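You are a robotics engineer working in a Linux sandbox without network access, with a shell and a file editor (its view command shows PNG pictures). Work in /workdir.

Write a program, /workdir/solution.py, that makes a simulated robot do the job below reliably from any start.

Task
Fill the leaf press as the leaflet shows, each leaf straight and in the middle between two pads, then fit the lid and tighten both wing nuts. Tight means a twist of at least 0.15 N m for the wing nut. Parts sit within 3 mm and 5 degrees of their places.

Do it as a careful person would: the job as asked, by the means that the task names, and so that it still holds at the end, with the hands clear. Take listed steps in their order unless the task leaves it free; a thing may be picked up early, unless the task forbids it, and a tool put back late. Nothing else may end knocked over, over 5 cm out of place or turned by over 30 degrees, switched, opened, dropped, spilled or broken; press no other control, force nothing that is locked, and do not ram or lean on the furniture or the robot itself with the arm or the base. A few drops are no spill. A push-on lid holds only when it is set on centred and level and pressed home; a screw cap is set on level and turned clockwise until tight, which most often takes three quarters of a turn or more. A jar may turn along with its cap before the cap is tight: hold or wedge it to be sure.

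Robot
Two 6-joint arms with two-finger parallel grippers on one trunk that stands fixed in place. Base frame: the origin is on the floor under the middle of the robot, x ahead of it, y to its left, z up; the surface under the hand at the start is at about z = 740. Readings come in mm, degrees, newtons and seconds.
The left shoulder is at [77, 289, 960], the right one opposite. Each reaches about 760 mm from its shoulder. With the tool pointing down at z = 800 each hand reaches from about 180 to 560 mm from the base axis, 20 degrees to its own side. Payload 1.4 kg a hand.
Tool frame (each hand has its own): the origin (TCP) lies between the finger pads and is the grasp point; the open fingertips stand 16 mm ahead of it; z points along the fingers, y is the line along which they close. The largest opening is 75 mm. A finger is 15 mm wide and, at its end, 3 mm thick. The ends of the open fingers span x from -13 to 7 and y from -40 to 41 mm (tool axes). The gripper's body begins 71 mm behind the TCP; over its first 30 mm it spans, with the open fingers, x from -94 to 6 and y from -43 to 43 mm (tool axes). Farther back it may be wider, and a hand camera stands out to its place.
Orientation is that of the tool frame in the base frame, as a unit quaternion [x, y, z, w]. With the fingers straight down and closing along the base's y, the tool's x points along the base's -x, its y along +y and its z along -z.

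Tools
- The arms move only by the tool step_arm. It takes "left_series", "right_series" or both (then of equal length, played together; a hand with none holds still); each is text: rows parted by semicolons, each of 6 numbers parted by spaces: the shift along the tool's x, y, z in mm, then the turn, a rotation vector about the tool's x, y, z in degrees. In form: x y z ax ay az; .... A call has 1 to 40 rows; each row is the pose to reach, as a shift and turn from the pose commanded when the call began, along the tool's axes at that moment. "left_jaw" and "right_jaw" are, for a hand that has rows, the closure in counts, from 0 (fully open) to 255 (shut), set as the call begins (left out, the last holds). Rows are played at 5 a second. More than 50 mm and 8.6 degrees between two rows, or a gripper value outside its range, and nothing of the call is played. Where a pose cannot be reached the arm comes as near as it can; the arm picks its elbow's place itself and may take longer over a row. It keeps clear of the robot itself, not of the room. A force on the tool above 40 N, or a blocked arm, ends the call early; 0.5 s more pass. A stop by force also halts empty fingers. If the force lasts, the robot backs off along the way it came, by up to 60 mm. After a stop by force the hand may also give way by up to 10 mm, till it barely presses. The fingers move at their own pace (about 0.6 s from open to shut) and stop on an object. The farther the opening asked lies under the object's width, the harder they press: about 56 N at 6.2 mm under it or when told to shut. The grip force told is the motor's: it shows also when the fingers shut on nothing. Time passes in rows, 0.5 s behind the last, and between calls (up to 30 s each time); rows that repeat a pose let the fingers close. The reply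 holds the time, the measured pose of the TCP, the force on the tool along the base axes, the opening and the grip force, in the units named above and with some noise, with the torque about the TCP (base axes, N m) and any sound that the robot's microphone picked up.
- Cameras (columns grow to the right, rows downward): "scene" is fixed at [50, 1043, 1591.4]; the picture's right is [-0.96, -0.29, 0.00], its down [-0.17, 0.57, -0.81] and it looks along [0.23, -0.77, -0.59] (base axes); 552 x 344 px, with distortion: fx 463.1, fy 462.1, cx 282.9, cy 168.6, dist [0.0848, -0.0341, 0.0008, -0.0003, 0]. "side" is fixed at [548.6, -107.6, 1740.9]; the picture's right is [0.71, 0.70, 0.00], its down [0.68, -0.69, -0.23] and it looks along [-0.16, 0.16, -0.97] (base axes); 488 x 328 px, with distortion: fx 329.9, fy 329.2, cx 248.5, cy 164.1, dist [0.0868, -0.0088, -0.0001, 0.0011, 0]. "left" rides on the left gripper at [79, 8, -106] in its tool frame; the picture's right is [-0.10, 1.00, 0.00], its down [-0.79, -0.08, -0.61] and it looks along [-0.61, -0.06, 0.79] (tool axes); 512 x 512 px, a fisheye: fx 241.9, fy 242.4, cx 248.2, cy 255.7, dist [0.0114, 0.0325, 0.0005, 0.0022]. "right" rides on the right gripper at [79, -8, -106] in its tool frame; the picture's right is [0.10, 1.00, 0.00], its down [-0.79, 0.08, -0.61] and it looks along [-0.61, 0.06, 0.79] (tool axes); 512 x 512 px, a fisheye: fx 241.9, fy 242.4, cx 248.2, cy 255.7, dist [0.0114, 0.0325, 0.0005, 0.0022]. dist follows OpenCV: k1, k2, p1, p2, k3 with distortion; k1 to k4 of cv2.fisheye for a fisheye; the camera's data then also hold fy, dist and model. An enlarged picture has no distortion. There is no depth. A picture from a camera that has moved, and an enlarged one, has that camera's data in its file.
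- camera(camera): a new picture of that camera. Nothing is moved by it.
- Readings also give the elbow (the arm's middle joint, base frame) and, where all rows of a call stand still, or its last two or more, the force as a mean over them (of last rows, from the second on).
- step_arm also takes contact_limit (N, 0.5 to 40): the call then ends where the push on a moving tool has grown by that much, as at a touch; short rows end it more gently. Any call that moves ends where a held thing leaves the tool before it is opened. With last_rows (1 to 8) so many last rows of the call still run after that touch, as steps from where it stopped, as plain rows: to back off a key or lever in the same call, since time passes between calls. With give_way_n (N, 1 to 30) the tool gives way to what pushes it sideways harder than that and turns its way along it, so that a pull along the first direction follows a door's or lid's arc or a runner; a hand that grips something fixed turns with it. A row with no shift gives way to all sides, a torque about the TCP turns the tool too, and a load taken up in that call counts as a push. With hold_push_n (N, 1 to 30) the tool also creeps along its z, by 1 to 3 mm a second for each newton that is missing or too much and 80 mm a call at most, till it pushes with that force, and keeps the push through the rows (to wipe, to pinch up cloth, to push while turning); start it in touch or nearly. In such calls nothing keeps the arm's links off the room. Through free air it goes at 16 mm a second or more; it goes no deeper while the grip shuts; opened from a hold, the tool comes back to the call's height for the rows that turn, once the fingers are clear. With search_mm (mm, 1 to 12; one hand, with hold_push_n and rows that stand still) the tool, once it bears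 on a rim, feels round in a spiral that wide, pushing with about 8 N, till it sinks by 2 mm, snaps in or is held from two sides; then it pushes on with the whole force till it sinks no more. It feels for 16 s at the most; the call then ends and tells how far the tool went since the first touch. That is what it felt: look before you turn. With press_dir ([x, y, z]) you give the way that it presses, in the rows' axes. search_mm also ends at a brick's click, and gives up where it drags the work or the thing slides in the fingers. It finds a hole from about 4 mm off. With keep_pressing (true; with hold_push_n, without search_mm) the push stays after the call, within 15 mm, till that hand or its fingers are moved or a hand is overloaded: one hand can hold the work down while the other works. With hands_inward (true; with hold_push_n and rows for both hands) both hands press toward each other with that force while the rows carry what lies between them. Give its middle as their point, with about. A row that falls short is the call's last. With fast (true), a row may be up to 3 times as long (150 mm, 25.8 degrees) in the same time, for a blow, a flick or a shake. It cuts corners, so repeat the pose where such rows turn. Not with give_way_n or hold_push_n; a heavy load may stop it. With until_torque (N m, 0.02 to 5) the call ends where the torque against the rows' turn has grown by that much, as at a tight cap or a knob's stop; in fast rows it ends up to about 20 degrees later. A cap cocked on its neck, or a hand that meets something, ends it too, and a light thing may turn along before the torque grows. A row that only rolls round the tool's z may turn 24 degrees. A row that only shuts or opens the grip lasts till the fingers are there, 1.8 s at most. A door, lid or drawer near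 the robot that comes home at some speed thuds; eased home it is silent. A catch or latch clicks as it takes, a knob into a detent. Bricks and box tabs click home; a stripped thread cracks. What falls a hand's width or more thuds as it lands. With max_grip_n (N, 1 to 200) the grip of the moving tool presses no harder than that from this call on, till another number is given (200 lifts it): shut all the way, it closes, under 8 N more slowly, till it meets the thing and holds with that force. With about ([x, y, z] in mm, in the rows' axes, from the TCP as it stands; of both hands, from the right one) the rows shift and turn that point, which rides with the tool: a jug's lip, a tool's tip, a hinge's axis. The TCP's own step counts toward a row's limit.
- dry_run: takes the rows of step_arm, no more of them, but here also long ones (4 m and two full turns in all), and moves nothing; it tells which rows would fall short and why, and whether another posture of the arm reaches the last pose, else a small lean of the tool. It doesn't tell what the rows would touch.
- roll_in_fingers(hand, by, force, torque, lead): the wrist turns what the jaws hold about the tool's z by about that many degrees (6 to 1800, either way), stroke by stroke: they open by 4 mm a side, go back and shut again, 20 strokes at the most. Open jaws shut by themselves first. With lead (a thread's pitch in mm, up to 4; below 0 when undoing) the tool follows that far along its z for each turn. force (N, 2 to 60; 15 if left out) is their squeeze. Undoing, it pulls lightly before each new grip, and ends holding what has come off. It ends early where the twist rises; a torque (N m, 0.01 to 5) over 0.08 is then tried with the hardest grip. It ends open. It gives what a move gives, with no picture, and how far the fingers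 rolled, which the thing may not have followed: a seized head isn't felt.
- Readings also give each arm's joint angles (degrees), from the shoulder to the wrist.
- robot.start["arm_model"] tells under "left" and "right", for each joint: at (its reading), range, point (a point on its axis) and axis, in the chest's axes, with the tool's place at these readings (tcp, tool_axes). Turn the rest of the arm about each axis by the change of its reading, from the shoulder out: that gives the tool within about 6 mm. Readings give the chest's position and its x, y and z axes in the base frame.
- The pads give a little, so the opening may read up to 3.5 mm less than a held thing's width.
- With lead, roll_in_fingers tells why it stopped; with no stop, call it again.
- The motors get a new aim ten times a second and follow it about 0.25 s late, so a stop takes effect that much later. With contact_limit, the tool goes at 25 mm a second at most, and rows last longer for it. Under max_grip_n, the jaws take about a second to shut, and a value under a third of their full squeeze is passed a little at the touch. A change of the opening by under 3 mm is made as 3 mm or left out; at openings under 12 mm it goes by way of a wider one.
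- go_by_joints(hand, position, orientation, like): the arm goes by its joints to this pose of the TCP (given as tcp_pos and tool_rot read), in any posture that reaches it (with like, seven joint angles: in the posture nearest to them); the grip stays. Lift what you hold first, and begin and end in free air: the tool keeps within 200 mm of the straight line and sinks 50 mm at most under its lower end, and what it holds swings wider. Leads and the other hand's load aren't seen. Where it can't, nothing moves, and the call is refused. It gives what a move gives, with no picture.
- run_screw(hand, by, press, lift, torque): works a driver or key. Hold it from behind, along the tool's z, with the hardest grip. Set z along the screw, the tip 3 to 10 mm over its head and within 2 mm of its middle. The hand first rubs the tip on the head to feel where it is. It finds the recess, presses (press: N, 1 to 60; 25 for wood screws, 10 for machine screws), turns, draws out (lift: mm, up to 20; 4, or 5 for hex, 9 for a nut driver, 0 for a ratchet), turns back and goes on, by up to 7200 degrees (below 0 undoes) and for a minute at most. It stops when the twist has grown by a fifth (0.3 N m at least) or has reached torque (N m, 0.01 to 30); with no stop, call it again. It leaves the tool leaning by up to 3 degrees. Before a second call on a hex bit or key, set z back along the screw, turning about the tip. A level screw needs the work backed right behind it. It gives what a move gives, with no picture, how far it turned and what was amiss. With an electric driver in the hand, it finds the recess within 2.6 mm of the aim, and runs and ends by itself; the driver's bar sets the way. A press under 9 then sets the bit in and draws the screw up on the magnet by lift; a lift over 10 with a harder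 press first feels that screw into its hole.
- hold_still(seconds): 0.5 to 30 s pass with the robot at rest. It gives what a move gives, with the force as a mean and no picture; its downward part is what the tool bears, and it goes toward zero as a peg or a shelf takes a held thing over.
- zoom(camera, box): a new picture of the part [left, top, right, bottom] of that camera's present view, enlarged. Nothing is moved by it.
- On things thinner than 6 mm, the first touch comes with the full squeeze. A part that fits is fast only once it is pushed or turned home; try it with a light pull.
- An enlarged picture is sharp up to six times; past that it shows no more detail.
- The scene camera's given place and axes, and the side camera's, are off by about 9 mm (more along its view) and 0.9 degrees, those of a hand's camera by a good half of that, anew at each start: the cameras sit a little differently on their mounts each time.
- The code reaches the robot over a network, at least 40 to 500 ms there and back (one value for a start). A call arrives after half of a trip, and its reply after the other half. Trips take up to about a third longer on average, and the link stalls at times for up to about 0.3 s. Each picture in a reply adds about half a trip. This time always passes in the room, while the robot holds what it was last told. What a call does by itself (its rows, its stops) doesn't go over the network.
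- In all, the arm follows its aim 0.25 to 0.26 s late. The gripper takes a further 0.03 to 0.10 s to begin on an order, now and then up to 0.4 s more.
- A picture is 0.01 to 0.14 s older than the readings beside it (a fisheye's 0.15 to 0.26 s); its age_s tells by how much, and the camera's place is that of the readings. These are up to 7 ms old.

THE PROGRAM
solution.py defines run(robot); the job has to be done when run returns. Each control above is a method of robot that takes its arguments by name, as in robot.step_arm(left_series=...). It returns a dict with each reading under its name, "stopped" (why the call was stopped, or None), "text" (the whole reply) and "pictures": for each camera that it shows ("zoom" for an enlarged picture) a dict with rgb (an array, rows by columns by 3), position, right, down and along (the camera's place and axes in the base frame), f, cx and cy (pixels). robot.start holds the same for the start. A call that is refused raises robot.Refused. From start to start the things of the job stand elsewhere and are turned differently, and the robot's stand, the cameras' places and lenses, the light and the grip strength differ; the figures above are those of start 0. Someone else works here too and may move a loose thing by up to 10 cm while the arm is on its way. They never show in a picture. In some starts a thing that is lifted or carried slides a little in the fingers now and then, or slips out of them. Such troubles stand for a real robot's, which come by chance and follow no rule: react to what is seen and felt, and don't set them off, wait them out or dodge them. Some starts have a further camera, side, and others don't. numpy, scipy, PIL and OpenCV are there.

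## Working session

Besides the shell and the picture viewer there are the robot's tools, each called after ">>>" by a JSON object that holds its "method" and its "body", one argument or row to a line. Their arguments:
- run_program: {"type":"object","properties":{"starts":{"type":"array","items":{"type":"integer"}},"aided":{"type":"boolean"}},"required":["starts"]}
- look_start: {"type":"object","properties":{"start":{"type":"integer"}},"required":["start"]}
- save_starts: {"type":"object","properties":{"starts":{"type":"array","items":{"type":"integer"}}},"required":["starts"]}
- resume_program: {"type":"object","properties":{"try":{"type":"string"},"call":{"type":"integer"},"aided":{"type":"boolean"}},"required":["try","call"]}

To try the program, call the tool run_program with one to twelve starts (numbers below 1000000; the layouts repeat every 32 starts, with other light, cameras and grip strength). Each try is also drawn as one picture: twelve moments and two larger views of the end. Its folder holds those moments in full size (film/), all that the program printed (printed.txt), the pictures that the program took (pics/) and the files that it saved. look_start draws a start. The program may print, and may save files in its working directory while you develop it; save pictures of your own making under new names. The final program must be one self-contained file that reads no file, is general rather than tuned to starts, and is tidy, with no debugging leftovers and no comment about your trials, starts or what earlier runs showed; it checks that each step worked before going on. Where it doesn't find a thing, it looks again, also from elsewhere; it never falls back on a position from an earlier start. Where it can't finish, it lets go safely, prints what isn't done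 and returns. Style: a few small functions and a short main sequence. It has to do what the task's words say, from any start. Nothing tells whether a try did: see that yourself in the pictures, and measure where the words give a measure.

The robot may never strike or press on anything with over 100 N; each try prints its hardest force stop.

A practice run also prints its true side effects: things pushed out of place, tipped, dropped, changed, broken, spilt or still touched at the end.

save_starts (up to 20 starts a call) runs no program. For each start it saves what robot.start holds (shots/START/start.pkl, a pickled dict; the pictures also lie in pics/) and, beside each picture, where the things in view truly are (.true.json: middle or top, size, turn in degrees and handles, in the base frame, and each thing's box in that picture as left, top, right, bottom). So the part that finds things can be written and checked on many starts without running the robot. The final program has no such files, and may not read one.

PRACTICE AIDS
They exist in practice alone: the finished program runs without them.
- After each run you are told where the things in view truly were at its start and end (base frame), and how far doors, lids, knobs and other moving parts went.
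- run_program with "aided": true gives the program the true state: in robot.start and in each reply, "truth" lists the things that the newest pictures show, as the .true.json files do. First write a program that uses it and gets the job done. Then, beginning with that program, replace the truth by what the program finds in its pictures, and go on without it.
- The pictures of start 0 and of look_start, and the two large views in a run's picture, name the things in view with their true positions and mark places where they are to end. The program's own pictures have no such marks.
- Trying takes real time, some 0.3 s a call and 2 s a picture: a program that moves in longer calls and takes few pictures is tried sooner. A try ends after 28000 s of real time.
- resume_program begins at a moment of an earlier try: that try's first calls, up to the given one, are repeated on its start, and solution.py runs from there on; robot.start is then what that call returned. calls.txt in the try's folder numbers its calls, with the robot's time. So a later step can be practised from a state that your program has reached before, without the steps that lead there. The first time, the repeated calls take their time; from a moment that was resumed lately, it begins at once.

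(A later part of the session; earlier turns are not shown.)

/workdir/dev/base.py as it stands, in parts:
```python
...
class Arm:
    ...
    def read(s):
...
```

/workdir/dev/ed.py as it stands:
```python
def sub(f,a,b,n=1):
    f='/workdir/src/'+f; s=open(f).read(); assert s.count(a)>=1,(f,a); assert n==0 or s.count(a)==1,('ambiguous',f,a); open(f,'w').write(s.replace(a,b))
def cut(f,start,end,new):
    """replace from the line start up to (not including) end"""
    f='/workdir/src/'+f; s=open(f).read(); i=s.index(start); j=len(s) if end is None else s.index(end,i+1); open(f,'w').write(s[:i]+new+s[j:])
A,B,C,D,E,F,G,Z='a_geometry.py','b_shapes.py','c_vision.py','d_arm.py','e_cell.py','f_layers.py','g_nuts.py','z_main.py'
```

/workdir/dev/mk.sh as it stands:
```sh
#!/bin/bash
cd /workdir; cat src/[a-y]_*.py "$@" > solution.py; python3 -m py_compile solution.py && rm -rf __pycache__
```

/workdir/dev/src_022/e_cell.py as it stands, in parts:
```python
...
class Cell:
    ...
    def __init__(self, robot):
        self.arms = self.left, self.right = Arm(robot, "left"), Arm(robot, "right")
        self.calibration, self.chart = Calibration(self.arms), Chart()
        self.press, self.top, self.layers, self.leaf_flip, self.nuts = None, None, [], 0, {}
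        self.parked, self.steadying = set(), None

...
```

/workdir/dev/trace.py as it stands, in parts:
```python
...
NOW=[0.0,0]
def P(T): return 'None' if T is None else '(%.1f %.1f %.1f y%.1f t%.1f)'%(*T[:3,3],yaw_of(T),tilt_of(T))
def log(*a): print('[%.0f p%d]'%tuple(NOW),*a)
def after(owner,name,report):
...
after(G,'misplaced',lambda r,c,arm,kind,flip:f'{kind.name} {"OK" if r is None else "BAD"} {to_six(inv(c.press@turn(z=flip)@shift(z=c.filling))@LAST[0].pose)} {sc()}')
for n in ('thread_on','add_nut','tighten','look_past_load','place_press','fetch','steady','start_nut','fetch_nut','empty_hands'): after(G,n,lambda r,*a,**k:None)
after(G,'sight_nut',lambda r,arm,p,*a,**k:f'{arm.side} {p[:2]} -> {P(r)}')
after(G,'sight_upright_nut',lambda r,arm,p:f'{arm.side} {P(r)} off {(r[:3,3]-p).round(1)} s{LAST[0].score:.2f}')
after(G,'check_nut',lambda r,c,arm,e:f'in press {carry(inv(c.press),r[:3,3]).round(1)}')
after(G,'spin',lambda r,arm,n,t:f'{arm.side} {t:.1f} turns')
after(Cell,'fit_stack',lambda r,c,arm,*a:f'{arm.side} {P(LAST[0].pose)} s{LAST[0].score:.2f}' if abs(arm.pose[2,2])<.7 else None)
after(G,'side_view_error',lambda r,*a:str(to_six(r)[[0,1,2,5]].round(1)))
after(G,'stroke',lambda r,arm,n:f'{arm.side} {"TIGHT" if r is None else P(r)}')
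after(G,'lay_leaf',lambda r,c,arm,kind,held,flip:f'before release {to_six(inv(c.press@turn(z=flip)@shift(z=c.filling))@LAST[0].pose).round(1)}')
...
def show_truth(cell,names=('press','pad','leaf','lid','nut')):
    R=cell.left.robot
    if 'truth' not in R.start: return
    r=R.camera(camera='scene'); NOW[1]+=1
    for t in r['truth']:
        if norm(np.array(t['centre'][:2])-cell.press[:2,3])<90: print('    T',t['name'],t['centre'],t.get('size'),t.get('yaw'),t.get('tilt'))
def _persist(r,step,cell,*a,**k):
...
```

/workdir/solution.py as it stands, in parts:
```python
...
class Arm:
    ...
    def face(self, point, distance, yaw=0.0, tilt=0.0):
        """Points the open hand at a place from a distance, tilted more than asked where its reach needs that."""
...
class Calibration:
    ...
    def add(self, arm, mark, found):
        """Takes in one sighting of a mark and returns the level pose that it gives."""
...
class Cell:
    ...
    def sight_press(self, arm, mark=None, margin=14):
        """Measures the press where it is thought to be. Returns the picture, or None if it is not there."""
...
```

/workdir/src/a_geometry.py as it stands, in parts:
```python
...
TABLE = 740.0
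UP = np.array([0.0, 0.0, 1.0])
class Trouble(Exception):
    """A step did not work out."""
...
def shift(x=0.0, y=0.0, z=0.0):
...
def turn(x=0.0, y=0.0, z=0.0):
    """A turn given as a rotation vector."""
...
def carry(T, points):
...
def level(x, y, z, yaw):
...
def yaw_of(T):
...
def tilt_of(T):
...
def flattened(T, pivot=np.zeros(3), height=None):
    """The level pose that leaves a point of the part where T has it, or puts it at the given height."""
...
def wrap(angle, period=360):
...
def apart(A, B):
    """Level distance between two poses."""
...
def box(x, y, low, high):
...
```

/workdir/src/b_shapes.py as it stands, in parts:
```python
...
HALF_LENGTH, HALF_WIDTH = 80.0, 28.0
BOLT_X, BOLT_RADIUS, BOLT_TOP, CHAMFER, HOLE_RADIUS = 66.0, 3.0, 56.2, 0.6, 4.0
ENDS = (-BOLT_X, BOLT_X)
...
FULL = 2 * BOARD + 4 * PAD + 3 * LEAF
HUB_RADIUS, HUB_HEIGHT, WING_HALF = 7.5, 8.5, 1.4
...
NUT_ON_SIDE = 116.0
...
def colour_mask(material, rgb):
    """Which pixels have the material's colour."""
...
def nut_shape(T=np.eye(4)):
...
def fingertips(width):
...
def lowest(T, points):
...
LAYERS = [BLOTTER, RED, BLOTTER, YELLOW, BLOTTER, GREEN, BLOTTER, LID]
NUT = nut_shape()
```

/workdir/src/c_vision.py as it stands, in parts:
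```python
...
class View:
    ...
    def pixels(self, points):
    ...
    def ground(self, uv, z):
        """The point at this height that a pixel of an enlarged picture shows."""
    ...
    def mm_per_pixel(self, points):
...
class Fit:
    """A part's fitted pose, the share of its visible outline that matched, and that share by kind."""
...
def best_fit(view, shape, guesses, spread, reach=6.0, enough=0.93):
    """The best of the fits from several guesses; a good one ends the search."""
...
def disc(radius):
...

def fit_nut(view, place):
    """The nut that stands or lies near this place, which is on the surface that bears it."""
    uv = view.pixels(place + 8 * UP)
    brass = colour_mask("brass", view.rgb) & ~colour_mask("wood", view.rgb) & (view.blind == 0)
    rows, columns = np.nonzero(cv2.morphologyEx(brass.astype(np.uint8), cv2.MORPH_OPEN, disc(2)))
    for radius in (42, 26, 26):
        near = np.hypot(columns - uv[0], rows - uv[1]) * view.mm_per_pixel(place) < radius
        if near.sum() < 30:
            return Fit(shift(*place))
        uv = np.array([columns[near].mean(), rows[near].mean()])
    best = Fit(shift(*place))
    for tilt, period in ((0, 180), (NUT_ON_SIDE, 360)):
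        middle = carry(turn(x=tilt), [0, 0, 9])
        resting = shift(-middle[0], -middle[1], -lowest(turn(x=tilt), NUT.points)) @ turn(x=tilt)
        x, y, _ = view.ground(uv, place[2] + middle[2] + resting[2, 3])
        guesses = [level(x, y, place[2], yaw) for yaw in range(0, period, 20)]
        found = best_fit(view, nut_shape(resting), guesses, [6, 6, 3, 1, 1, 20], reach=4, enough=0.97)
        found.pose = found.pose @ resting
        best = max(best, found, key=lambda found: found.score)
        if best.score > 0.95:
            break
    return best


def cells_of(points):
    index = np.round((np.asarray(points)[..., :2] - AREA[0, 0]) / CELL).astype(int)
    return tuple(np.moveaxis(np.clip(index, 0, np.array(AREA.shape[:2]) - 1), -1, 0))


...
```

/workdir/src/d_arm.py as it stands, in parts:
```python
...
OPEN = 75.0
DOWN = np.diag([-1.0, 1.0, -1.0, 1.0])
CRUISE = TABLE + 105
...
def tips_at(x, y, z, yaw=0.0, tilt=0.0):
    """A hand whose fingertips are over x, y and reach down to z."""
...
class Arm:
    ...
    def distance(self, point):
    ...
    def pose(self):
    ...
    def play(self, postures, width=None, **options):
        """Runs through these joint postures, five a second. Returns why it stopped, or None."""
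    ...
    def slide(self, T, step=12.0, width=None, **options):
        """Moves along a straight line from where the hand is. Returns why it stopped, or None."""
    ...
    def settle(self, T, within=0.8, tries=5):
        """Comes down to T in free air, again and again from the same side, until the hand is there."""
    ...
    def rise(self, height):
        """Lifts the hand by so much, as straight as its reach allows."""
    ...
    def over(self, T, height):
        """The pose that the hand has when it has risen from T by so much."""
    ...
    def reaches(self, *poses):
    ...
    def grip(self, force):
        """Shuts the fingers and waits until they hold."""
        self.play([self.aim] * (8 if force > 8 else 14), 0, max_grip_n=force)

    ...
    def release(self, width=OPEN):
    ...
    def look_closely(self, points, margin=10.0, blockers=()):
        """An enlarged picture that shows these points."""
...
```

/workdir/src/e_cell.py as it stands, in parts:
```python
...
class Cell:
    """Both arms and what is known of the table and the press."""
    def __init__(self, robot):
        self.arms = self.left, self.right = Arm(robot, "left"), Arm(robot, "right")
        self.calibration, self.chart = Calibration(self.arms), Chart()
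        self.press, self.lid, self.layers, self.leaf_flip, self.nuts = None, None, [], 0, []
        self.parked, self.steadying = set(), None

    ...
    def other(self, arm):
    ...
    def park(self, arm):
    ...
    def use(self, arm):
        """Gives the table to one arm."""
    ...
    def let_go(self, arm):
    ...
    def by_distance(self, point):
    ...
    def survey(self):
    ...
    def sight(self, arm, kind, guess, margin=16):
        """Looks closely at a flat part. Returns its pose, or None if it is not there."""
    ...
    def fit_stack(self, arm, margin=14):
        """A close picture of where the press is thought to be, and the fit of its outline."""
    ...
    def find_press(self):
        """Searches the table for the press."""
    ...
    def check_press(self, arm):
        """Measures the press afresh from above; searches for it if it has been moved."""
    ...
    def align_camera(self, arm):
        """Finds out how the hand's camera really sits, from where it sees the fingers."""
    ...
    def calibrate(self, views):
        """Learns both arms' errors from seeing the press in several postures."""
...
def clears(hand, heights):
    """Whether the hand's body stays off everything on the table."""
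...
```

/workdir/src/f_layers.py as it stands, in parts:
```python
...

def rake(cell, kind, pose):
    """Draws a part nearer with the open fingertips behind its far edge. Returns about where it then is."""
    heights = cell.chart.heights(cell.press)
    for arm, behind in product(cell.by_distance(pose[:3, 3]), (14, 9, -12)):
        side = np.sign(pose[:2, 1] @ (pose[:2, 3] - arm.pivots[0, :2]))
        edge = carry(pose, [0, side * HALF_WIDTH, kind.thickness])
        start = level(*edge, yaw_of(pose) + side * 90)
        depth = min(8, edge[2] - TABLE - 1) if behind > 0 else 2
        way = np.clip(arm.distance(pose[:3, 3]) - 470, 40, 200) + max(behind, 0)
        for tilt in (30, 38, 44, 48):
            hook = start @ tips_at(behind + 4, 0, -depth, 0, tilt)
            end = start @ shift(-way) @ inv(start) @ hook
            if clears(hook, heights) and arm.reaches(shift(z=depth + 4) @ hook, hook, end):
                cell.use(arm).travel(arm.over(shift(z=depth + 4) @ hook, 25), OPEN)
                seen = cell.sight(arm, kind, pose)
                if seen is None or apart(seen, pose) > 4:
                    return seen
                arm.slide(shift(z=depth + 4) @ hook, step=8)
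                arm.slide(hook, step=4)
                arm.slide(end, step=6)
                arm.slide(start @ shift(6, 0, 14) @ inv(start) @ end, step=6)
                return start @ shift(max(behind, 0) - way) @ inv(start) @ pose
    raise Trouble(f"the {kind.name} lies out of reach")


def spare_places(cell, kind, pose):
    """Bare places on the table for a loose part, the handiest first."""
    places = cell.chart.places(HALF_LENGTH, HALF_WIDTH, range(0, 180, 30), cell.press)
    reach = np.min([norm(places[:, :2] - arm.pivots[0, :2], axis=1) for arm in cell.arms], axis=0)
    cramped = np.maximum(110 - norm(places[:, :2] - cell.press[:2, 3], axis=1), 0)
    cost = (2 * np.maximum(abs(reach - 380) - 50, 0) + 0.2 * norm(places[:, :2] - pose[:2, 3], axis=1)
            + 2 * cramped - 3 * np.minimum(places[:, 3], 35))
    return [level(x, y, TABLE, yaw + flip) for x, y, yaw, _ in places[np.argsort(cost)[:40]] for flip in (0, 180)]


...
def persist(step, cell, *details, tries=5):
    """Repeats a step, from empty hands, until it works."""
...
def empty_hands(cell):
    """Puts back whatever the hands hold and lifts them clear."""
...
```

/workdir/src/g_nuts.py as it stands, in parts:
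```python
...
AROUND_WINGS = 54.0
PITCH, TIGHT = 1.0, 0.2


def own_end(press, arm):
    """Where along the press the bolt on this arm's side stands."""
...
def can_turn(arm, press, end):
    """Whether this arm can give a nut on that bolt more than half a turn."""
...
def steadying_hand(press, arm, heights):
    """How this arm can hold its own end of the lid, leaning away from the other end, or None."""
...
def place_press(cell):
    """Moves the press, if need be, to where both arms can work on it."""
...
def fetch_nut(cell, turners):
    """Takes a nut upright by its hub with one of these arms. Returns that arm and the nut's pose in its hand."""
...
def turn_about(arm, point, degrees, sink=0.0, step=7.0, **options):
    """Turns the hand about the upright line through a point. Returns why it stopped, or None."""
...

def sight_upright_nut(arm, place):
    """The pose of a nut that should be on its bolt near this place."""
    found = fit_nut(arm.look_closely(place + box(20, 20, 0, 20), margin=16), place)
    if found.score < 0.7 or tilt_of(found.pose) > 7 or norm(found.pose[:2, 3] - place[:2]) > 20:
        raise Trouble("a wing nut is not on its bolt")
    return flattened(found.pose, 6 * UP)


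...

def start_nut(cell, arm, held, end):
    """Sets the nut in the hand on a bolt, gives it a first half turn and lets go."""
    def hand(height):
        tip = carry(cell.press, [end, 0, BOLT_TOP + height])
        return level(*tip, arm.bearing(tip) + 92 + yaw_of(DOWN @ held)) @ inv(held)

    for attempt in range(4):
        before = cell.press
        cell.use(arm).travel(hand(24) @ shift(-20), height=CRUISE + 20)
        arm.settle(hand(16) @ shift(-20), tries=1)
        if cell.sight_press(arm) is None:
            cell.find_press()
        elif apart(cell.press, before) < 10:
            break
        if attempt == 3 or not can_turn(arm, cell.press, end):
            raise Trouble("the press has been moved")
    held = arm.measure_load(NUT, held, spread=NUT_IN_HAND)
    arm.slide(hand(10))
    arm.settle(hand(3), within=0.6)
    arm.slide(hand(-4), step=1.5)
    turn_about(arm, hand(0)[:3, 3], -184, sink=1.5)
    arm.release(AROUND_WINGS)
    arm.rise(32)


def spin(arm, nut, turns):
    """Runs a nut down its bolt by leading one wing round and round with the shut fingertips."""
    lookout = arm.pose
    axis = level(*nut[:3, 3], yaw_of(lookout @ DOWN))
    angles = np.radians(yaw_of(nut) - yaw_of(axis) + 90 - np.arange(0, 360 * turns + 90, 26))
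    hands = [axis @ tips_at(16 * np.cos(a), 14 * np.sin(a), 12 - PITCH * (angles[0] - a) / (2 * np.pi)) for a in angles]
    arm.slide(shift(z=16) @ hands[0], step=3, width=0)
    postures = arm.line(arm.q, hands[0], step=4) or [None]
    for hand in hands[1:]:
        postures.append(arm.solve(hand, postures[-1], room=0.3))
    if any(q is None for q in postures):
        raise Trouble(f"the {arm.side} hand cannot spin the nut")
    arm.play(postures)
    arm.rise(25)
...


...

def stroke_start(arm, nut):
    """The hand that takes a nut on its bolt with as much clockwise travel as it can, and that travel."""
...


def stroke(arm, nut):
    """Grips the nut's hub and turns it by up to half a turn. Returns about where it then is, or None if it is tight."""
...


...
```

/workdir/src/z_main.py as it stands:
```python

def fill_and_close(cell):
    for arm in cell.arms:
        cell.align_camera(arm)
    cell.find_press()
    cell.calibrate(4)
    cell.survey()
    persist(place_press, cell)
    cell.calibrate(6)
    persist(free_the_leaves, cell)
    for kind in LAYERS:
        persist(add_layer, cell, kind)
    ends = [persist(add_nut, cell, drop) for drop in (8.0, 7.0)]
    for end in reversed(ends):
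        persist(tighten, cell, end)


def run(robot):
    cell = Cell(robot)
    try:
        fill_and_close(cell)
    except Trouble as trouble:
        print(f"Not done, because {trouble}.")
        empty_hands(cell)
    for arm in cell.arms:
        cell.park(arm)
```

View /workdir/view/t.png

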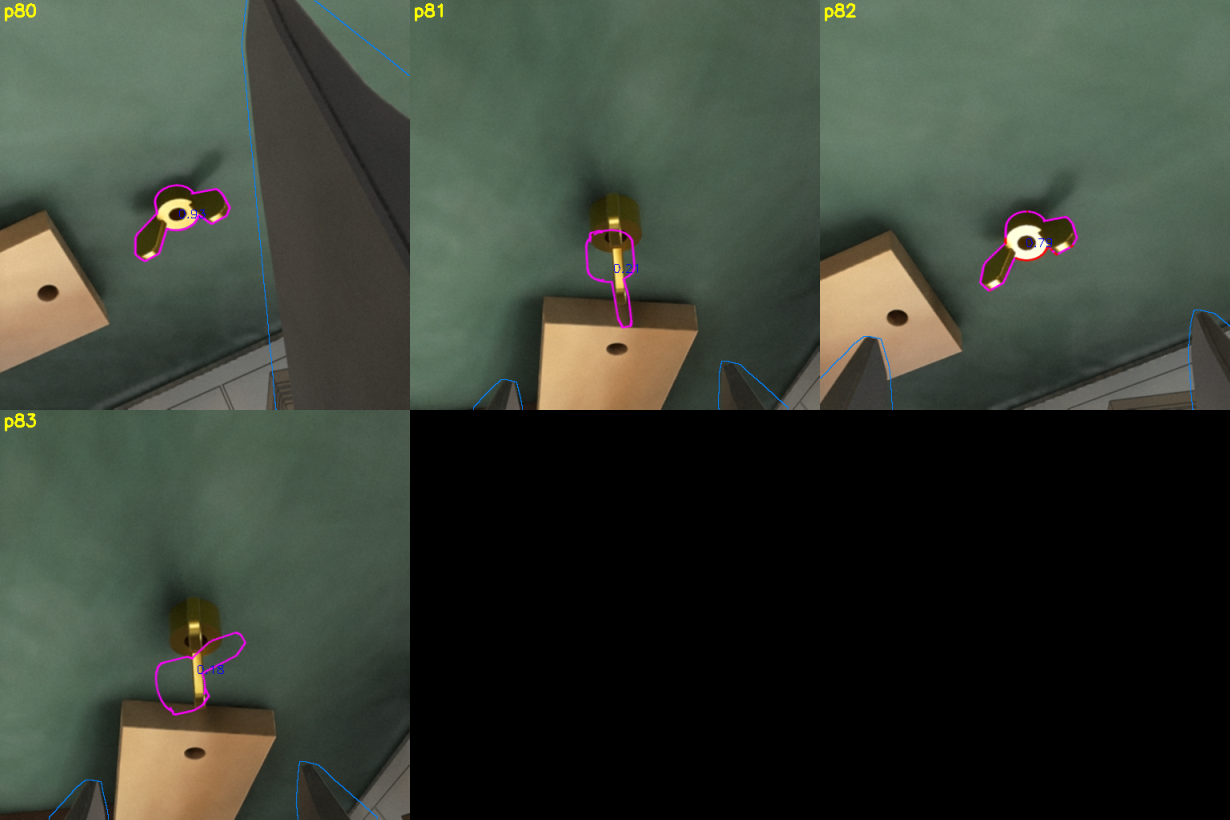

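```bash
cd /workdir
cat > /tmp/e.py <<'E'
exec(open('/workdir/dev/ed.py').read())
cut(C,'def fit_nut(view, place):','def cells_of',
'''def brass_middle(view, place):
    """The pixel in the middle of what looks like brass near a place."""
    uv = view.pixels(place + 8 * UP)
    brass = colour_mask("brass", view.rgb) & ~colour_mask("wood", view.rgb) & (view.blind == 0)
    rows, columns = np.nonzero(cv2.morphologyEx(brass.astype(np.uint8), cv2.MORPH_OPEN, disc(2)))
    for radius in (42, 26, 26):
        near = np.hypot(columns - uv[0], rows - uv[1]) * view.mm_per_pixel(place) < radius
        if near.sum() >= 30:
            uv = np.array([columns[near].mean(), rows[near].mean()])
    return uv


def fit_nut(view, place, yaw=0.0):
    """The nut that stands or lies near this place, which is on the surface that bears it."""
    best = Fit(shift(*place))
    for uv in (brass_middle(view, place), view.pixels(place + 8 * UP)):
        for tilt, period in ((0, 180), (NUT_ON_SIDE, 360)):
            middle = carry(turn(x=tilt), [0, 0, 9])
            resting = shift(-middle[0], -middle[1], -lowest(turn(x=tilt), NUT.points)) @ turn(x=tilt)
            x, y, _ = view.ground(uv, place[2] + middle[2] + resting[2, 3])
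            guesses = [level(x, y, place[2], yaw + more) for more in range(0, period, 20)]
            found = best_fit(view, nut_shape(resting), guesses, [6, 6, 3, 1, 1, 20], reach=4, enough=0.97)
            found.pose = found.pose @ resting
            best = max(best, found, key=lambda found: found.score)
            if best.score > 0.9:
                return best
    return best


''')
sub(D,'self.play([self.aim] * (8 if force > 8 else 14), 0, max_grip_n=force)','self.play([self.aim] * (4 if force > 8 else 14), 0, max_grip_n=force)')
sub(E,'self.leaf_flip, self.nuts = None, None, [], 0, []','self.leaf_flip, self.nuts = None, None, [], 0, {}')
cut(F,'def rake(cell','def spare_places',
'''def raking_path(arm, kind, pose, behind, tilt):
    """The hands that set the open fingertips behind a part's far edge, draw it toward the arm and leave it."""
    side = np.sign(pose[:2, 1] @ (pose[:2, 3] - arm.pivots[0, :2]))
    edge = level(*carry(pose, [0, side * HALF_WIDTH, kind.thickness]), yaw_of(pose) + side * 90)
    depth = min(8, edge[2, 3] - TABLE - 1) if behind > 0 else 2
    way = np.clip(arm.distance(pose[:3, 3]) - 460, 40, 95)
    path = (behind, 5), (behind, -depth), (min(behind, 0) - way, -depth), (min(behind, 0) - way + 6, 12)
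    return [edge @ tips_at(x + 4, 0, z, 0, tilt) for x, z in path], edge @ shift(-way) @ inv(edge)


def rake(cell, kind, pose):
    """Draws a part nearer with the fingertips. Returns about where it then is."""
    heights = cell.chart.heights(cell.press)
    for arm, behind, tilt in product(cell.by_distance(pose[:3, 3]), (14, 9, -12), (30, 38, 44, 48)):
        path = raking_path(arm, kind, pose, behind, tilt)[0]
        if clears(path[1], heights) and arm.reaches(*path):
            cell.use(arm).travel(arm.over(path[0], 25), OPEN)
            seen = cell.sight(arm, kind, pose)
            if seen is None or apart(seen, pose) > 20:
                return seen
            path, move = raking_path(arm, kind, seen, behind, tilt)
            for hand in path:
                arm.slide(hand, step=6)
            return move @ seen
    raise Trouble(f"the {kind.name} lies out of reach")


''')
cut(G,'def sight_upright_nut','def start_nut',
'''def sight_upright_nut(arm, place, yaw=0.0):
    """The pose of a nut that should be on its bolt near this place."""
    found = fit_nut(arm.look_closely(place + box(20, 20, 0, 20), margin=16), place, yaw)
    if found.score < 0.7 or tilt_of(found.pose) > 7 or norm(found.pose[:2, 3] - place[:2]) > 20:
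        raise Trouble("a wing nut is not on its bolt")
    return flattened(found.pose, 6 * UP)


''')
cut(G,'def spin(arm','def stroke_start',
'''def add_nut(cell):
    """Fetches a nut, starts it on a bare bolt and checks that it stands there."""
    place_press(cell)
    ways = [(arm, end) for end in ENDS for arm in cell.arms if end not in cell.nuts and can_turn(arm, cell.press, end)]
    arm, held = fetch_nut(cell, [arm for arm, _ in ways])
    end = max((end for turner, end in ways if turner is arm), key=lambda end: end * own_end(cell.press, arm))
    start_nut(cell, arm, held, end)
    nut = sight_upright_nut(arm, carry(cell.press, [end, 0, BOLT_TOP - 2]), yaw_of(arm.pose))
    cell.nuts[end] = 0.0
    cell.check_press(arm)
    if norm(carry(inv(cell.press), nut[:3, 3]) - [end, 0, BOLT_TOP - 2]) > 9:
        del cell.nuts[end]
        raise Trouble("a wing nut stands beside its bolt")


def steady(cell, arm):
    """Holds the press by this arm's end of the lid. If the other hand holds it, that lets go only then."""
    if cell.steadying is not cell.other(arm):
        cell.use(arm)
    for _ in range(3):
        hand = steadying_hand(cell.press, arm, cell.chart.heights())
        if hand is None:
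            break
        grasp = inv(cell.press) @ hand
        arm.travel(shift(z=40) @ hand, OPEN, height=CRUISE + 35)
        found = cell.fit_stack(arm)[1]
        if found.score < 0.5 or apart(found.pose, cell.press) > 20:
            cell.check_press(arm)
            continue
        arm.settle(flattened(found.pose, grasp[:3, 3]) @ grasp, within=1.0, tries=2)
        arm.grip(35)
        if abs(arm.width - 55) < 4:
            cell.let_go(cell.other(arm))
            cell.steadying, cell.parked = arm, set()
            return
        arm.release()
        arm.rise(40)
    raise Trouble("the press cannot be held")


''')
s=open(G).read(); s=s[:s.index('def stroke(arm')]+'''def stroke(cell, arm, end, nut):
    """Grips the nut's hub and turns it by up to half a turn. Returns about where it then is, or None if it is tight."""
    bearing = arm.bearing(nut[:3, 3])
    swing = wrap(yaw_of(stroke_start(arm, nut)[0] @ DOWN) - bearing) - wrap(yaw_of(arm.pose @ DOWN) - bearing)
    turn_about(arm, nut[:3, 3], swing, step=16, fast=True)
    nut = sight_upright_nut(arm, nut[:3, 3], yaw_of(nut))
    hand, travel = stroke_start(arm, nut)
    arm.settle(hand, within=2.0, tries=2)
    arm.grip(45)
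    if abs(arm.width - 2 * HUB_RADIUS) > 4:
        raise Trouble("the fingers are not on the wing nut's hub")
    held, stops = inv(arm.pose) @ nut, 0
    while travel > 15 and stops < 2:
        before = yaw_of(arm.pose)
        stopped = turn_about(arm, nut[:3, 3], -travel, PITCH * travel / 360, until_torque=TIGHT)
        turned = (before - yaw_of(arm.pose) + 30) % 360 - 30
        cell.nuts[end] += turned / 360
        if stopped and "torque" not in stopped:
            raise Trouble(f"the {arm.side} hand was stopped as it turned a nut: {stopped}")
        travel, stops = travel - turned if stopped else 0, (stops if turned < 25 else 0) + bool(stopped)
    nut = flattened(arm.pose @ held)
    arm.release(AROUND_WINGS)
    return None if stops == 2 else nut


def screw_down(cell, end, turns=np.inf):
    """Turns the nut at one end until it has made so many turns or is tight, while the other hand holds the press."""
    place_press(cell)
    arm = next(arm for arm in cell.arms if own_end(cell.press, arm) == end)
    steady(cell, cell.other(arm))
    place = carry(cell.press, [end, 0, max(BOLT_TOP - 2 - PITCH * cell.nuts[end], FULL - 3)])
    arm.travel(tips_at(*place + 32 * UP, arm.bearing(place)), AROUND_WINGS, height=CRUISE + 20)
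    nut = sight_upright_nut(arm, place)
    for _ in range(28):
        nut = stroke(cell, arm, end, nut)
        if nut is None or cell.nuts[end] > turns:
            return arm.rise(40)
    raise Trouble("a wing nut does not get tight")
'''
open(G,'w').write(s)
open(Z,'w').write('''

def fill_and_close(cell):
    for arm in cell.arms:
        cell.align_camera(arm)
    cell.find_press()
    cell.calibrate(4)
    cell.survey()
    persist(place_press, cell)
    cell.calibrate(6)
    persist(free_the_leaves, cell)
    for kind in LAYERS:
        persist(add_layer, cell, kind)
    for _ in ENDS:
        persist(add_nut, cell)
    first, second = cell.nuts
    persist(screw_down, cell, first, SNUG_TURNS)
    persist(screw_down, cell, second)
    persist(screw_down, cell, first)


def run(robot):
    cell = Cell(robot)
    try:
        fill_and_close(cell)
    except Trouble as trouble:
        print(f"Not done, because {trouble}.")
        empty_hands(cell)
    for arm in sorted(cell.arms, key=lambda arm: arm is cell.steadying):
        with suppress(Trouble):
            cell.park(arm)
''')
sub(G,'PITCH, TIGHT = 1.0, 0.2\n','PITCH, TIGHT = 1.0, 0.2\nSNUG_TURNS = 7.5\n"""How far the first nut is run down before the second follows, so that the lid stays level."""\n')
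T='/workdir/dev/trace.py'
sub(T,"def log(*a): print('[%.0f p%d]'%tuple(NOW),*a)","""_print=print
def log(*a):
    with open('log.txt','a') as f: _print('[%.0f p%d]'%tuple(NOW),*a,file=f)
def print(*a): log(*a); _print('[%.0f]'%NOW[0],' '.join(map(str,a))[:110])""")
sub(T,"'add_nut','tighten',","'add_nut','screw_down',")
sub(T,"after(G,'sight_upright_nut',lambda r,arm,p:","after(G,'sight_upright_nut',lambda r,arm,p,*a:")
cut(T,"after(G,'check_nut'","after(Cell,'fit_stack'","")
sub(T,"lambda r,arm,n:f'{arm.side} {\"TIGHT\" if r is None else P(r)}')","lambda r,c,arm,e,n:f'{arm.side} turns {c.nuts[e]:.2f} {\"TIGHT\" if r is None else P(r)}')")
sub(T,"print('    T'","log('    T'")
E
python3 /tmp/e.py; cat src/b_shapes.py; cat dev/brief.py; dev/mk.sh dev/trace.py src/z_main.py
```

```text
# ---------------------------------------------------------------- what the parts look like

HALF_LENGTH, HALF_WIDTH = 80.0, 28.0
BOLT_X, BOLT_RADIUS, BOLT_TOP, CHAMFER, HOLE_RADIUS = 66.0, 3.0, 56.2, 0.6, 4.0
ENDS = (-BOLT_X, BOLT_X)
BOARD, PAD, LEAF, REST, FEET = 12.0, 4.5, 2.0, 12.0, 2.0
FULL = 2 * BOARD + 4 * PAD + 3 * LEAF
HUB_RADIUS, HUB_HEIGHT, WING_HALF = 7.5, 8.5, 1.4
WING = [(5.9, 2.2), (17.4, 7.8), (18.3, 9.2), (19.5, 17.2), (17.5, 20.1), (11.3, 20.1), (5.2, 8.1)]
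NUT_ON_SIDE = 116.0
NUT_LOOKS = 0.98
"""Shiny brass loses its very edge in a picture, so a nut looks this much smaller."""
TIP = 16.0
BLADES = {
    "red": [0.9, 3.0, 4.3, 5.8, 8.2, 11.2, 13.2, 13.1, 12.2, 12.9, 15.9, 19.0,
            19.3, 16.8, 14.3, 14.4, 16.2, 17.0, 14.8, 11.0, 8.1, 6.7, 4.9, 0.8],
    "yellow": [1.3, 5.3, 8.2, 10.7, 12.8, 14.7, 16.1, 17.4, 18.4, 19.0, 19.5, 19.6,
               19.5, 19.2, 18.5, 17.6, 16.5, 15.1, 13.5, 11.7, 9.6, 7.3, 4.6, 0.7],
    "green": [1.3, 7.8, 11.1, 13.7, 15.6, 17.0, 18.1, 18.8, 19.2, 19.4, 19.3, 18.9,
              18.4, 17.7, 16.8, 15.8, 14.5, 13.1, 11.6, 9.9, 8.1, 6.1, 3.9, 0.6],
}
"""Half widths of each leaf from stem to tip, at the stations below."""
STATIONS = np.linspace(-42, 50, 24)

INKS = {
    "wood": lambda r, g, b: r - 0.8 * g,
    "pad": lambda r, g, b: 0.6 * b,
    "red": lambda r, g, b: 0.6 * (r - g),
    "yellow": lambda r, g, b: 0.6 * (g - b) + 0.15 * r,
    "green": lambda r, g, b: 0.6 * (g - b),
    "brass": lambda r, g, b: 120 * np.clip((r - b) / (np.maximum(r, g) + 20), 0.05, 0.62),
}
"""For each material, a mix of the colour channels that drops where its outline is left."""


def colour_mask(material, rgb):
    """Which pixels have the material's colour."""
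    r, g, b = np.moveaxis(rgb, -1, 0)
    value = np.maximum(rgb.max(-1), 1)
    red, yellow = (r - g) / value, (g - b) / value
    table = (red < -0.035) & (yellow > 0.03) & (yellow < 0.33)
    if material == "table":
        return table
    if material == "wood":
        return (red > 0.005) & (red < 0.33) & (yellow > 0.075) & (yellow < 0.4) & (value > 105)
    if material == "pad":
        return (abs(red) < 0.1) & (abs(yellow) < 0.11) & (red + yellow < 0.17) & (value > 110) & ~table
    if material == "red":
        return (red > 0.33) & (yellow < 0.36 * red) & (value > 90)
    if material == "yellow":
        bleached = (value > 210) & (red > -0.06) & (yellow > 0.14 + 1.3 * np.maximum(red, 0))
        return bleached | (red > 0) & (red < 0.33) & (yellow > 0.36) & (value > 120)
    if material == "green":
        return (red < -0.1) & (yellow > np.where(value > 215, 0.25, 0.34)) & (value > 70)
    return (red > -0.08) & (red < 0.45) & (red + yellow > 0.36) & (yellow > 0.24) & (value > 20)


class Shape:
    """A part's outline in its own frame, whose origin is in the middle of its underside.

    solids are convex pieces that merge into one silhouette, loops are flat outlines, holes are
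    rims with the material outside, and posts are bare steel that stands in front of the rest.
    slop is how far the real outline may stray from this one.
    """

    def __init__(self, material, solids=(), loops=(), holes=(), posts=(), slop=0.0):
        self.material, self.solids, self.loops, self.holes, self.posts = material, solids, loops, holes, posts
        self.slop = slop
        self.points = np.vstack([*solids, *loops, *posts])
        self.spacing = np.clip(max(norm(np.ptp(piece, axis=0)) for piece in [*solids, *loops, *posts]) / 70, 0.6, 2.5)


def bolts(height, ends=ENDS):
    """What stands out of a press that is filled to this height."""
    return [np.r_[cylinder(x, BOLT_RADIUS, height, BOLT_TOP - CHAMFER), circle(x, BOLT_RADIUS - CHAMFER, BOLT_TOP)]
            for x in ends]


def top_shape(height):
    """A press that is filled to this height. Its layers have some play on the bolts."""
    if height == BOARD:
        return Shape("wood", solids=[box(HALF_LENGTH, HALF_WIDTH, 0, BOARD)], posts=bolts(BOARD))
    if height < FULL:
        return Shape("pad", loops=[rectangle(HALF_LENGTH, HALF_WIDTH, height)], slop=1.6)
    return Shape("wood", solids=[box(HALF_LENGTH, HALF_WIDTH, 0, FULL)], slop=1.6)


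def rims(z):
    return [circle(x, HOLE_RADIUS, z) for x in ENDS]


def leaf_shape(colour):
    edge = np.c_[np.r_[-50, STATIONS], np.r_[0.7, BLADES[colour]], np.full(len(STATIONS) + 1, LEAF)]
    return Shape(colour, loops=[np.r_[edge, edge[::-1] * [1, -1, 1]]])


def nut_shape(T=np.eye(4)):
    wing = np.array([[x, y, z] for x, z in WING for y in (-WING_HALF, WING_HALF)])
    pieces = cylinder(0, HUB_RADIUS, 0, HUB_HEIGHT), wing, wing * [-1, 1, 1]
    return Shape("brass", solids=[carry(T, NUT_LOOKS * piece) for piece in pieces])


def finger_outline(width, sign):
    """The end of one finger as the hand's camera sees it, in the tool frame."""
    edge = [(-17, 0, 0.5), (-5.5, 0, 15.8), (5, 0, 15.8), (6, 1.6, 16), (6, 3, 14.2), (6, 5, 2.5), (6, 7.3, -10)]
    return (np.array(edge) + [0, width / 2, 0]) * [1, sign, 1]


def finger_solid(width, sign):
    corners = [(-5.5, 0, 16), (6, 0, 16), (6, 3, 15), (-5.5, 3, 16),
               (6, 0, -71), (6, 34, -71), (-94, 0, -71), (-94, 12, -71)]
    return (np.array(corners) + [0, width / 2, 0]) * [1, sign, 1]


def fingertips(width):
    return box(5.75, width / 2 + 1.5, TIP, TIP)


def lowest(T, points):
    return carry(T, points)[:, 2].min()


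PALM = box(50, 50, -160, -71) + [-44, 0, 0]
HULL = np.array([(x, y, z) for y in (-45, -15, 15, 45) for x, z in
                 [(-60, -28), (-91, -46), (-94, -100), (-94, -150), (-94, -210), (-45, -71), (6, -71), (6, -150)]]
                + [(x, y, z) for y in (-18, 18) for x, z in [(45, -95), (89, -96), (104, -116)]], float)
"""Points on the gripper's body, wrist and camera, in the tool frame."""


class Kind:
    """One sort of flat part: how it looks, how it is held, and on which side to look for it first."""

    def __init__(self, name, shape, thickness, width, squeeze, depth, side):
        self.name, self.shape, self.thickness, self.side = name, shape, thickness, side
        self.width, self.squeeze, self.depth = width, squeeze, depth
        self.is_leaf = shape.material in BLADES
        self.corners = shape.loops[0] if self.is_leaf else rectangle(HALF_LENGTH, HALF_WIDTH, 0)


BASE = Kind("press base", top_shape(BOARD), BOARD, 56, squeeze=30, depth=0.5, side=0)
LID = Kind("lid", Shape("wood", solids=[box(HALF_LENGTH, HALF_WIDTH, 0, BOARD)], holes=rims(BOARD)),
           BOARD, 56, squeeze=30, depth=2, side=-1)
BLOTTER = Kind("pad", Shape("pad", loops=[rectangle(HALF_LENGTH, HALF_WIDTH, PAD)], holes=rims(PAD)),
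               PAD, 56, squeeze=15, depth=7, side=1)
RED, YELLOW, GREEN = (Kind(colour + " leaf", leaf_shape(colour), LEAF, 40, squeeze=6, depth=7, side=-1)
                      for colour in BLADES)
LAYERS = [BLOTTER, RED, BLOTTER, YELLOW, BLOTTER, GREEN, BLOTTER, LID]
NUT = nut_shape()
"""brief.py RUN [from_t [to_t]] : condensed log"""
import sys,glob,re
d=glob.glob('/workdir/runs/%s*'%sys.argv[1])[0]; a=float(sys.argv[2]) if len(sys.argv)>2 else 0; b=float(sys.argv[3]) if len(sys.argv)>3 else 1e9
pat=sys.argv[4] if len(sys.argv)>4 else r'TROUBLE|DONE|STOP|BAD|MISSED|MOVED|Not done|rake|NONE|misplaced|side_view|Error'
t=0
for l in open(d+'/printed.txt'):
    m=re.match(r'\[(\d+) ',l)
    if m: t=int(m[1])
    if a<=t<=b and re.search(pat,l): print(l.rstrip().replace('persist == ','').replace(' post0.00','').replace(' hole0.00','').replace('; the commanded pose is now the measured one','')[:170])Traceback (most recent call last):
  File "/tmp/e.py", line 116, in <module>
    s=open(G).read(); s=s[:s.index('def stroke(arm')]+'''def stroke(cell, arm, end, nut):
      ~~~~^^^
FileNotFoundError: [Errno 2] No such file or directory: 'g_nuts.py'
```

```bash
cd /workdir; cat dev/ed.py; python3 - <<'E'
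s=open('/tmp/e.py').read()
rest=s[s.index("s=open(G).read()"):]
rest=rest.replace("open(G","open('/workdir/src/'+G").replace("open(Z","open('/workdir/src/'+Z")
open('/tmp/e2.py','w').write("exec(open('/workdir/dev/ed.py').read())\n"+rest)
E
python3 /tmp/e2.py; sed -i "s#d+'/printed.txt'#d+('/log.txt' if glob.glob(d+'/log.txt') else '/printed.txt')#" dev/brief.py; dev/mk.sh dev/trace.py src/z_main.py; python3 -m pyflakes solution.py 2>&1 | head; ls runs/024_start1 | head -20
```

```text
def sub(f,a,b,n=1):
    f='/workdir/src/'+f; s=open(f).read(); assert s.count(a)>=1,(f,a); assert n==0 or s.count(a)==1,('ambiguous',f,a); open(f,'w').write(s.replace(a,b))
def cut(f,start,end,new):
    """replace from the line start up to (not including) end"""
    f='/workdir/src/'+f; s=open(f).read(); i=s.index(start); j=len(s) if end is None else s.index(end,i+1); open(f,'w').write(s[:i]+new+s[j:])
A,B,C,D,E,F,G,Z='a_geometry.py','b_shapes.py','c_vision.py','d_arm.py','e_cell.py','f_layers.py','g_nuts.py','z_main.py'
python3.13: No module named pyflakes
calls.txt
film
film.png
fits.pkl
pics
printed.txt
solution.py
state_196.pkl
state_249.pkl
state_85.pklTraceback (most recent call last):
  File "/tmp/e2.py", line 76, in <module>
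    sub(T,"def log(*a): print('[%.0f p%d]'%tuple(NOW),*a)","""_print=print
    ~~~^^^^^^^^^^^^^^^^^^^^^^^^^^^^^^^^^^^^^^^^^^^^^^^^^^^^^^^^^^^^^^^^^^^
    def log(*a):
    ^^^^^^^^^^^^
        with open('log.txt','a') as f: _print('[%.0f p%d]'%tuple(NOW),*a,file=f)
        ^^^^^^^^^^^^^^^^^^^^^^^^^^^^^^^^^^^^^^^^^^^^^^^^^^^^^^^^^^^^^^^^^^^^^^^^
    def print(*a): log(*a); _print('[%.0f]'%NOW[0],' '.join(map(str,a))[:110])""")
    ^^^^^^^^^^^^^^^^^^^^^^^^^^^^^^^^^^^^^^^^^^^^^^^^^^^^^^^^^^^^^^^^^^^^^^^^^^^^^^
  File "<string>", line 2, in sub
FileNotFoundError: [Errno 2] No such file or directory: '/workdir/src//workdir/dev/trace.py'
```

```bash
cd /workdir; python3 - <<'E'
s=open('/tmp/e2.py').read()
rest=s[s.index("T='/workdir/dev/trace.py'"):].replace("'/workdir/dev/trace.py'","'../dev/trace.py'")
exec(open('/workdir/dev/ed.py').read()); exec(rest)
cut(G,'def add_nut(cell)','def steady(',
'''def has_nut(cell, arm, end):
    """Whether a nut stands on this bolt. A doubt is settled from other sides."""
    for yaw in (-80, 0, 70):
        cell.use(arm).face(carry(cell.press, [0.6 * end, 0, FULL]), 75, yaw)
        if cell.sight_press(arm) is None:
            cell.check_press(arm)
        place = carry(cell.press, [end, 0, BOLT_TOP - 2])
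        with suppress(Trouble):
            if norm(sight_upright_nut(arm, place)[:3, 3] - place) < 8:
                return True
    return False


def add_nuts(cell):
    """Fetches one nut after the other and starts each on a bare bolt."""
    while len(cell.nuts) < len(ENDS):
        place_press(cell)
        ways = [(arm, end) for end, arm in product(ENDS, cell.arms)
                if end not in cell.nuts and can_turn(arm, cell.press, end)]
        arm, held = fetch_nut(cell, [arm for arm, _ in ways])
        end = max((end for turner, end in ways if turner is arm), key=lambda end: end * own_end(cell.press, arm))
        start_nut(cell, arm, held, end)
        if not has_nut(cell, arm, end):
            raise Trouble("a wing nut did not stay on its bolt")
        cell.nuts[end] = 0.0


''')
sub(Z,'''    for _ in ENDS:
        persist(add_nut, cell)
''','''    persist(add_nuts, cell, tries=8)
''')
sub(T,"'add_nut',","'add_nuts',")
sub(T,"after(G,'side_view_error'","after(G,'has_nut',lambda r,c,arm,e:f'{arm.side} {e} {r}')\nafter(G,'side_view_error'")
E
dev/mk.sh dev/trace.py src/z_main.py
cat > dev/names.py <<'E'
"""undefined / unused global names in a file"""
import ast,sys,builtins,re
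src=open(sys.argv[1]).read(); t=ast.parse(src)
defd=set(dir(builtins))
for n in ast.walk(t):
    if isinstance(n,(ast.FunctionDef,ast.ClassDef)): defd.add(n.name)
    elif isinstance(n,ast.Name) and isinstance(n.ctx,ast.Store): defd.add(n.id)
    elif isinstance(n,ast.arg): defd.add(n.arg)
    elif isinstance(n,ast.alias): defd.add((n.asname or n.name).split('.')[0])
    elif isinstance(n,ast.ExceptHandler) and n.name: defd.add(n.name)
print('undefined',{n.id for n in ast.walk(t) if isinstance(n,ast.Name) and n.id not in defd})
print('unused',[d for d in defd-set(dir(builtins)) if len(re.findall(r'\b%s\b'%d,src))==1])
print('long',[i+1 for i,l in enumerate(src.split('\n')) if len(l)>120])
E
cat src/*.py > /tmp/all.py; python3 dev/names.py /tmp/all.py; python3 -c "exec(open('solution.py').read())"
```

```text
undefined set()
unused []
long [413, 1068]
```

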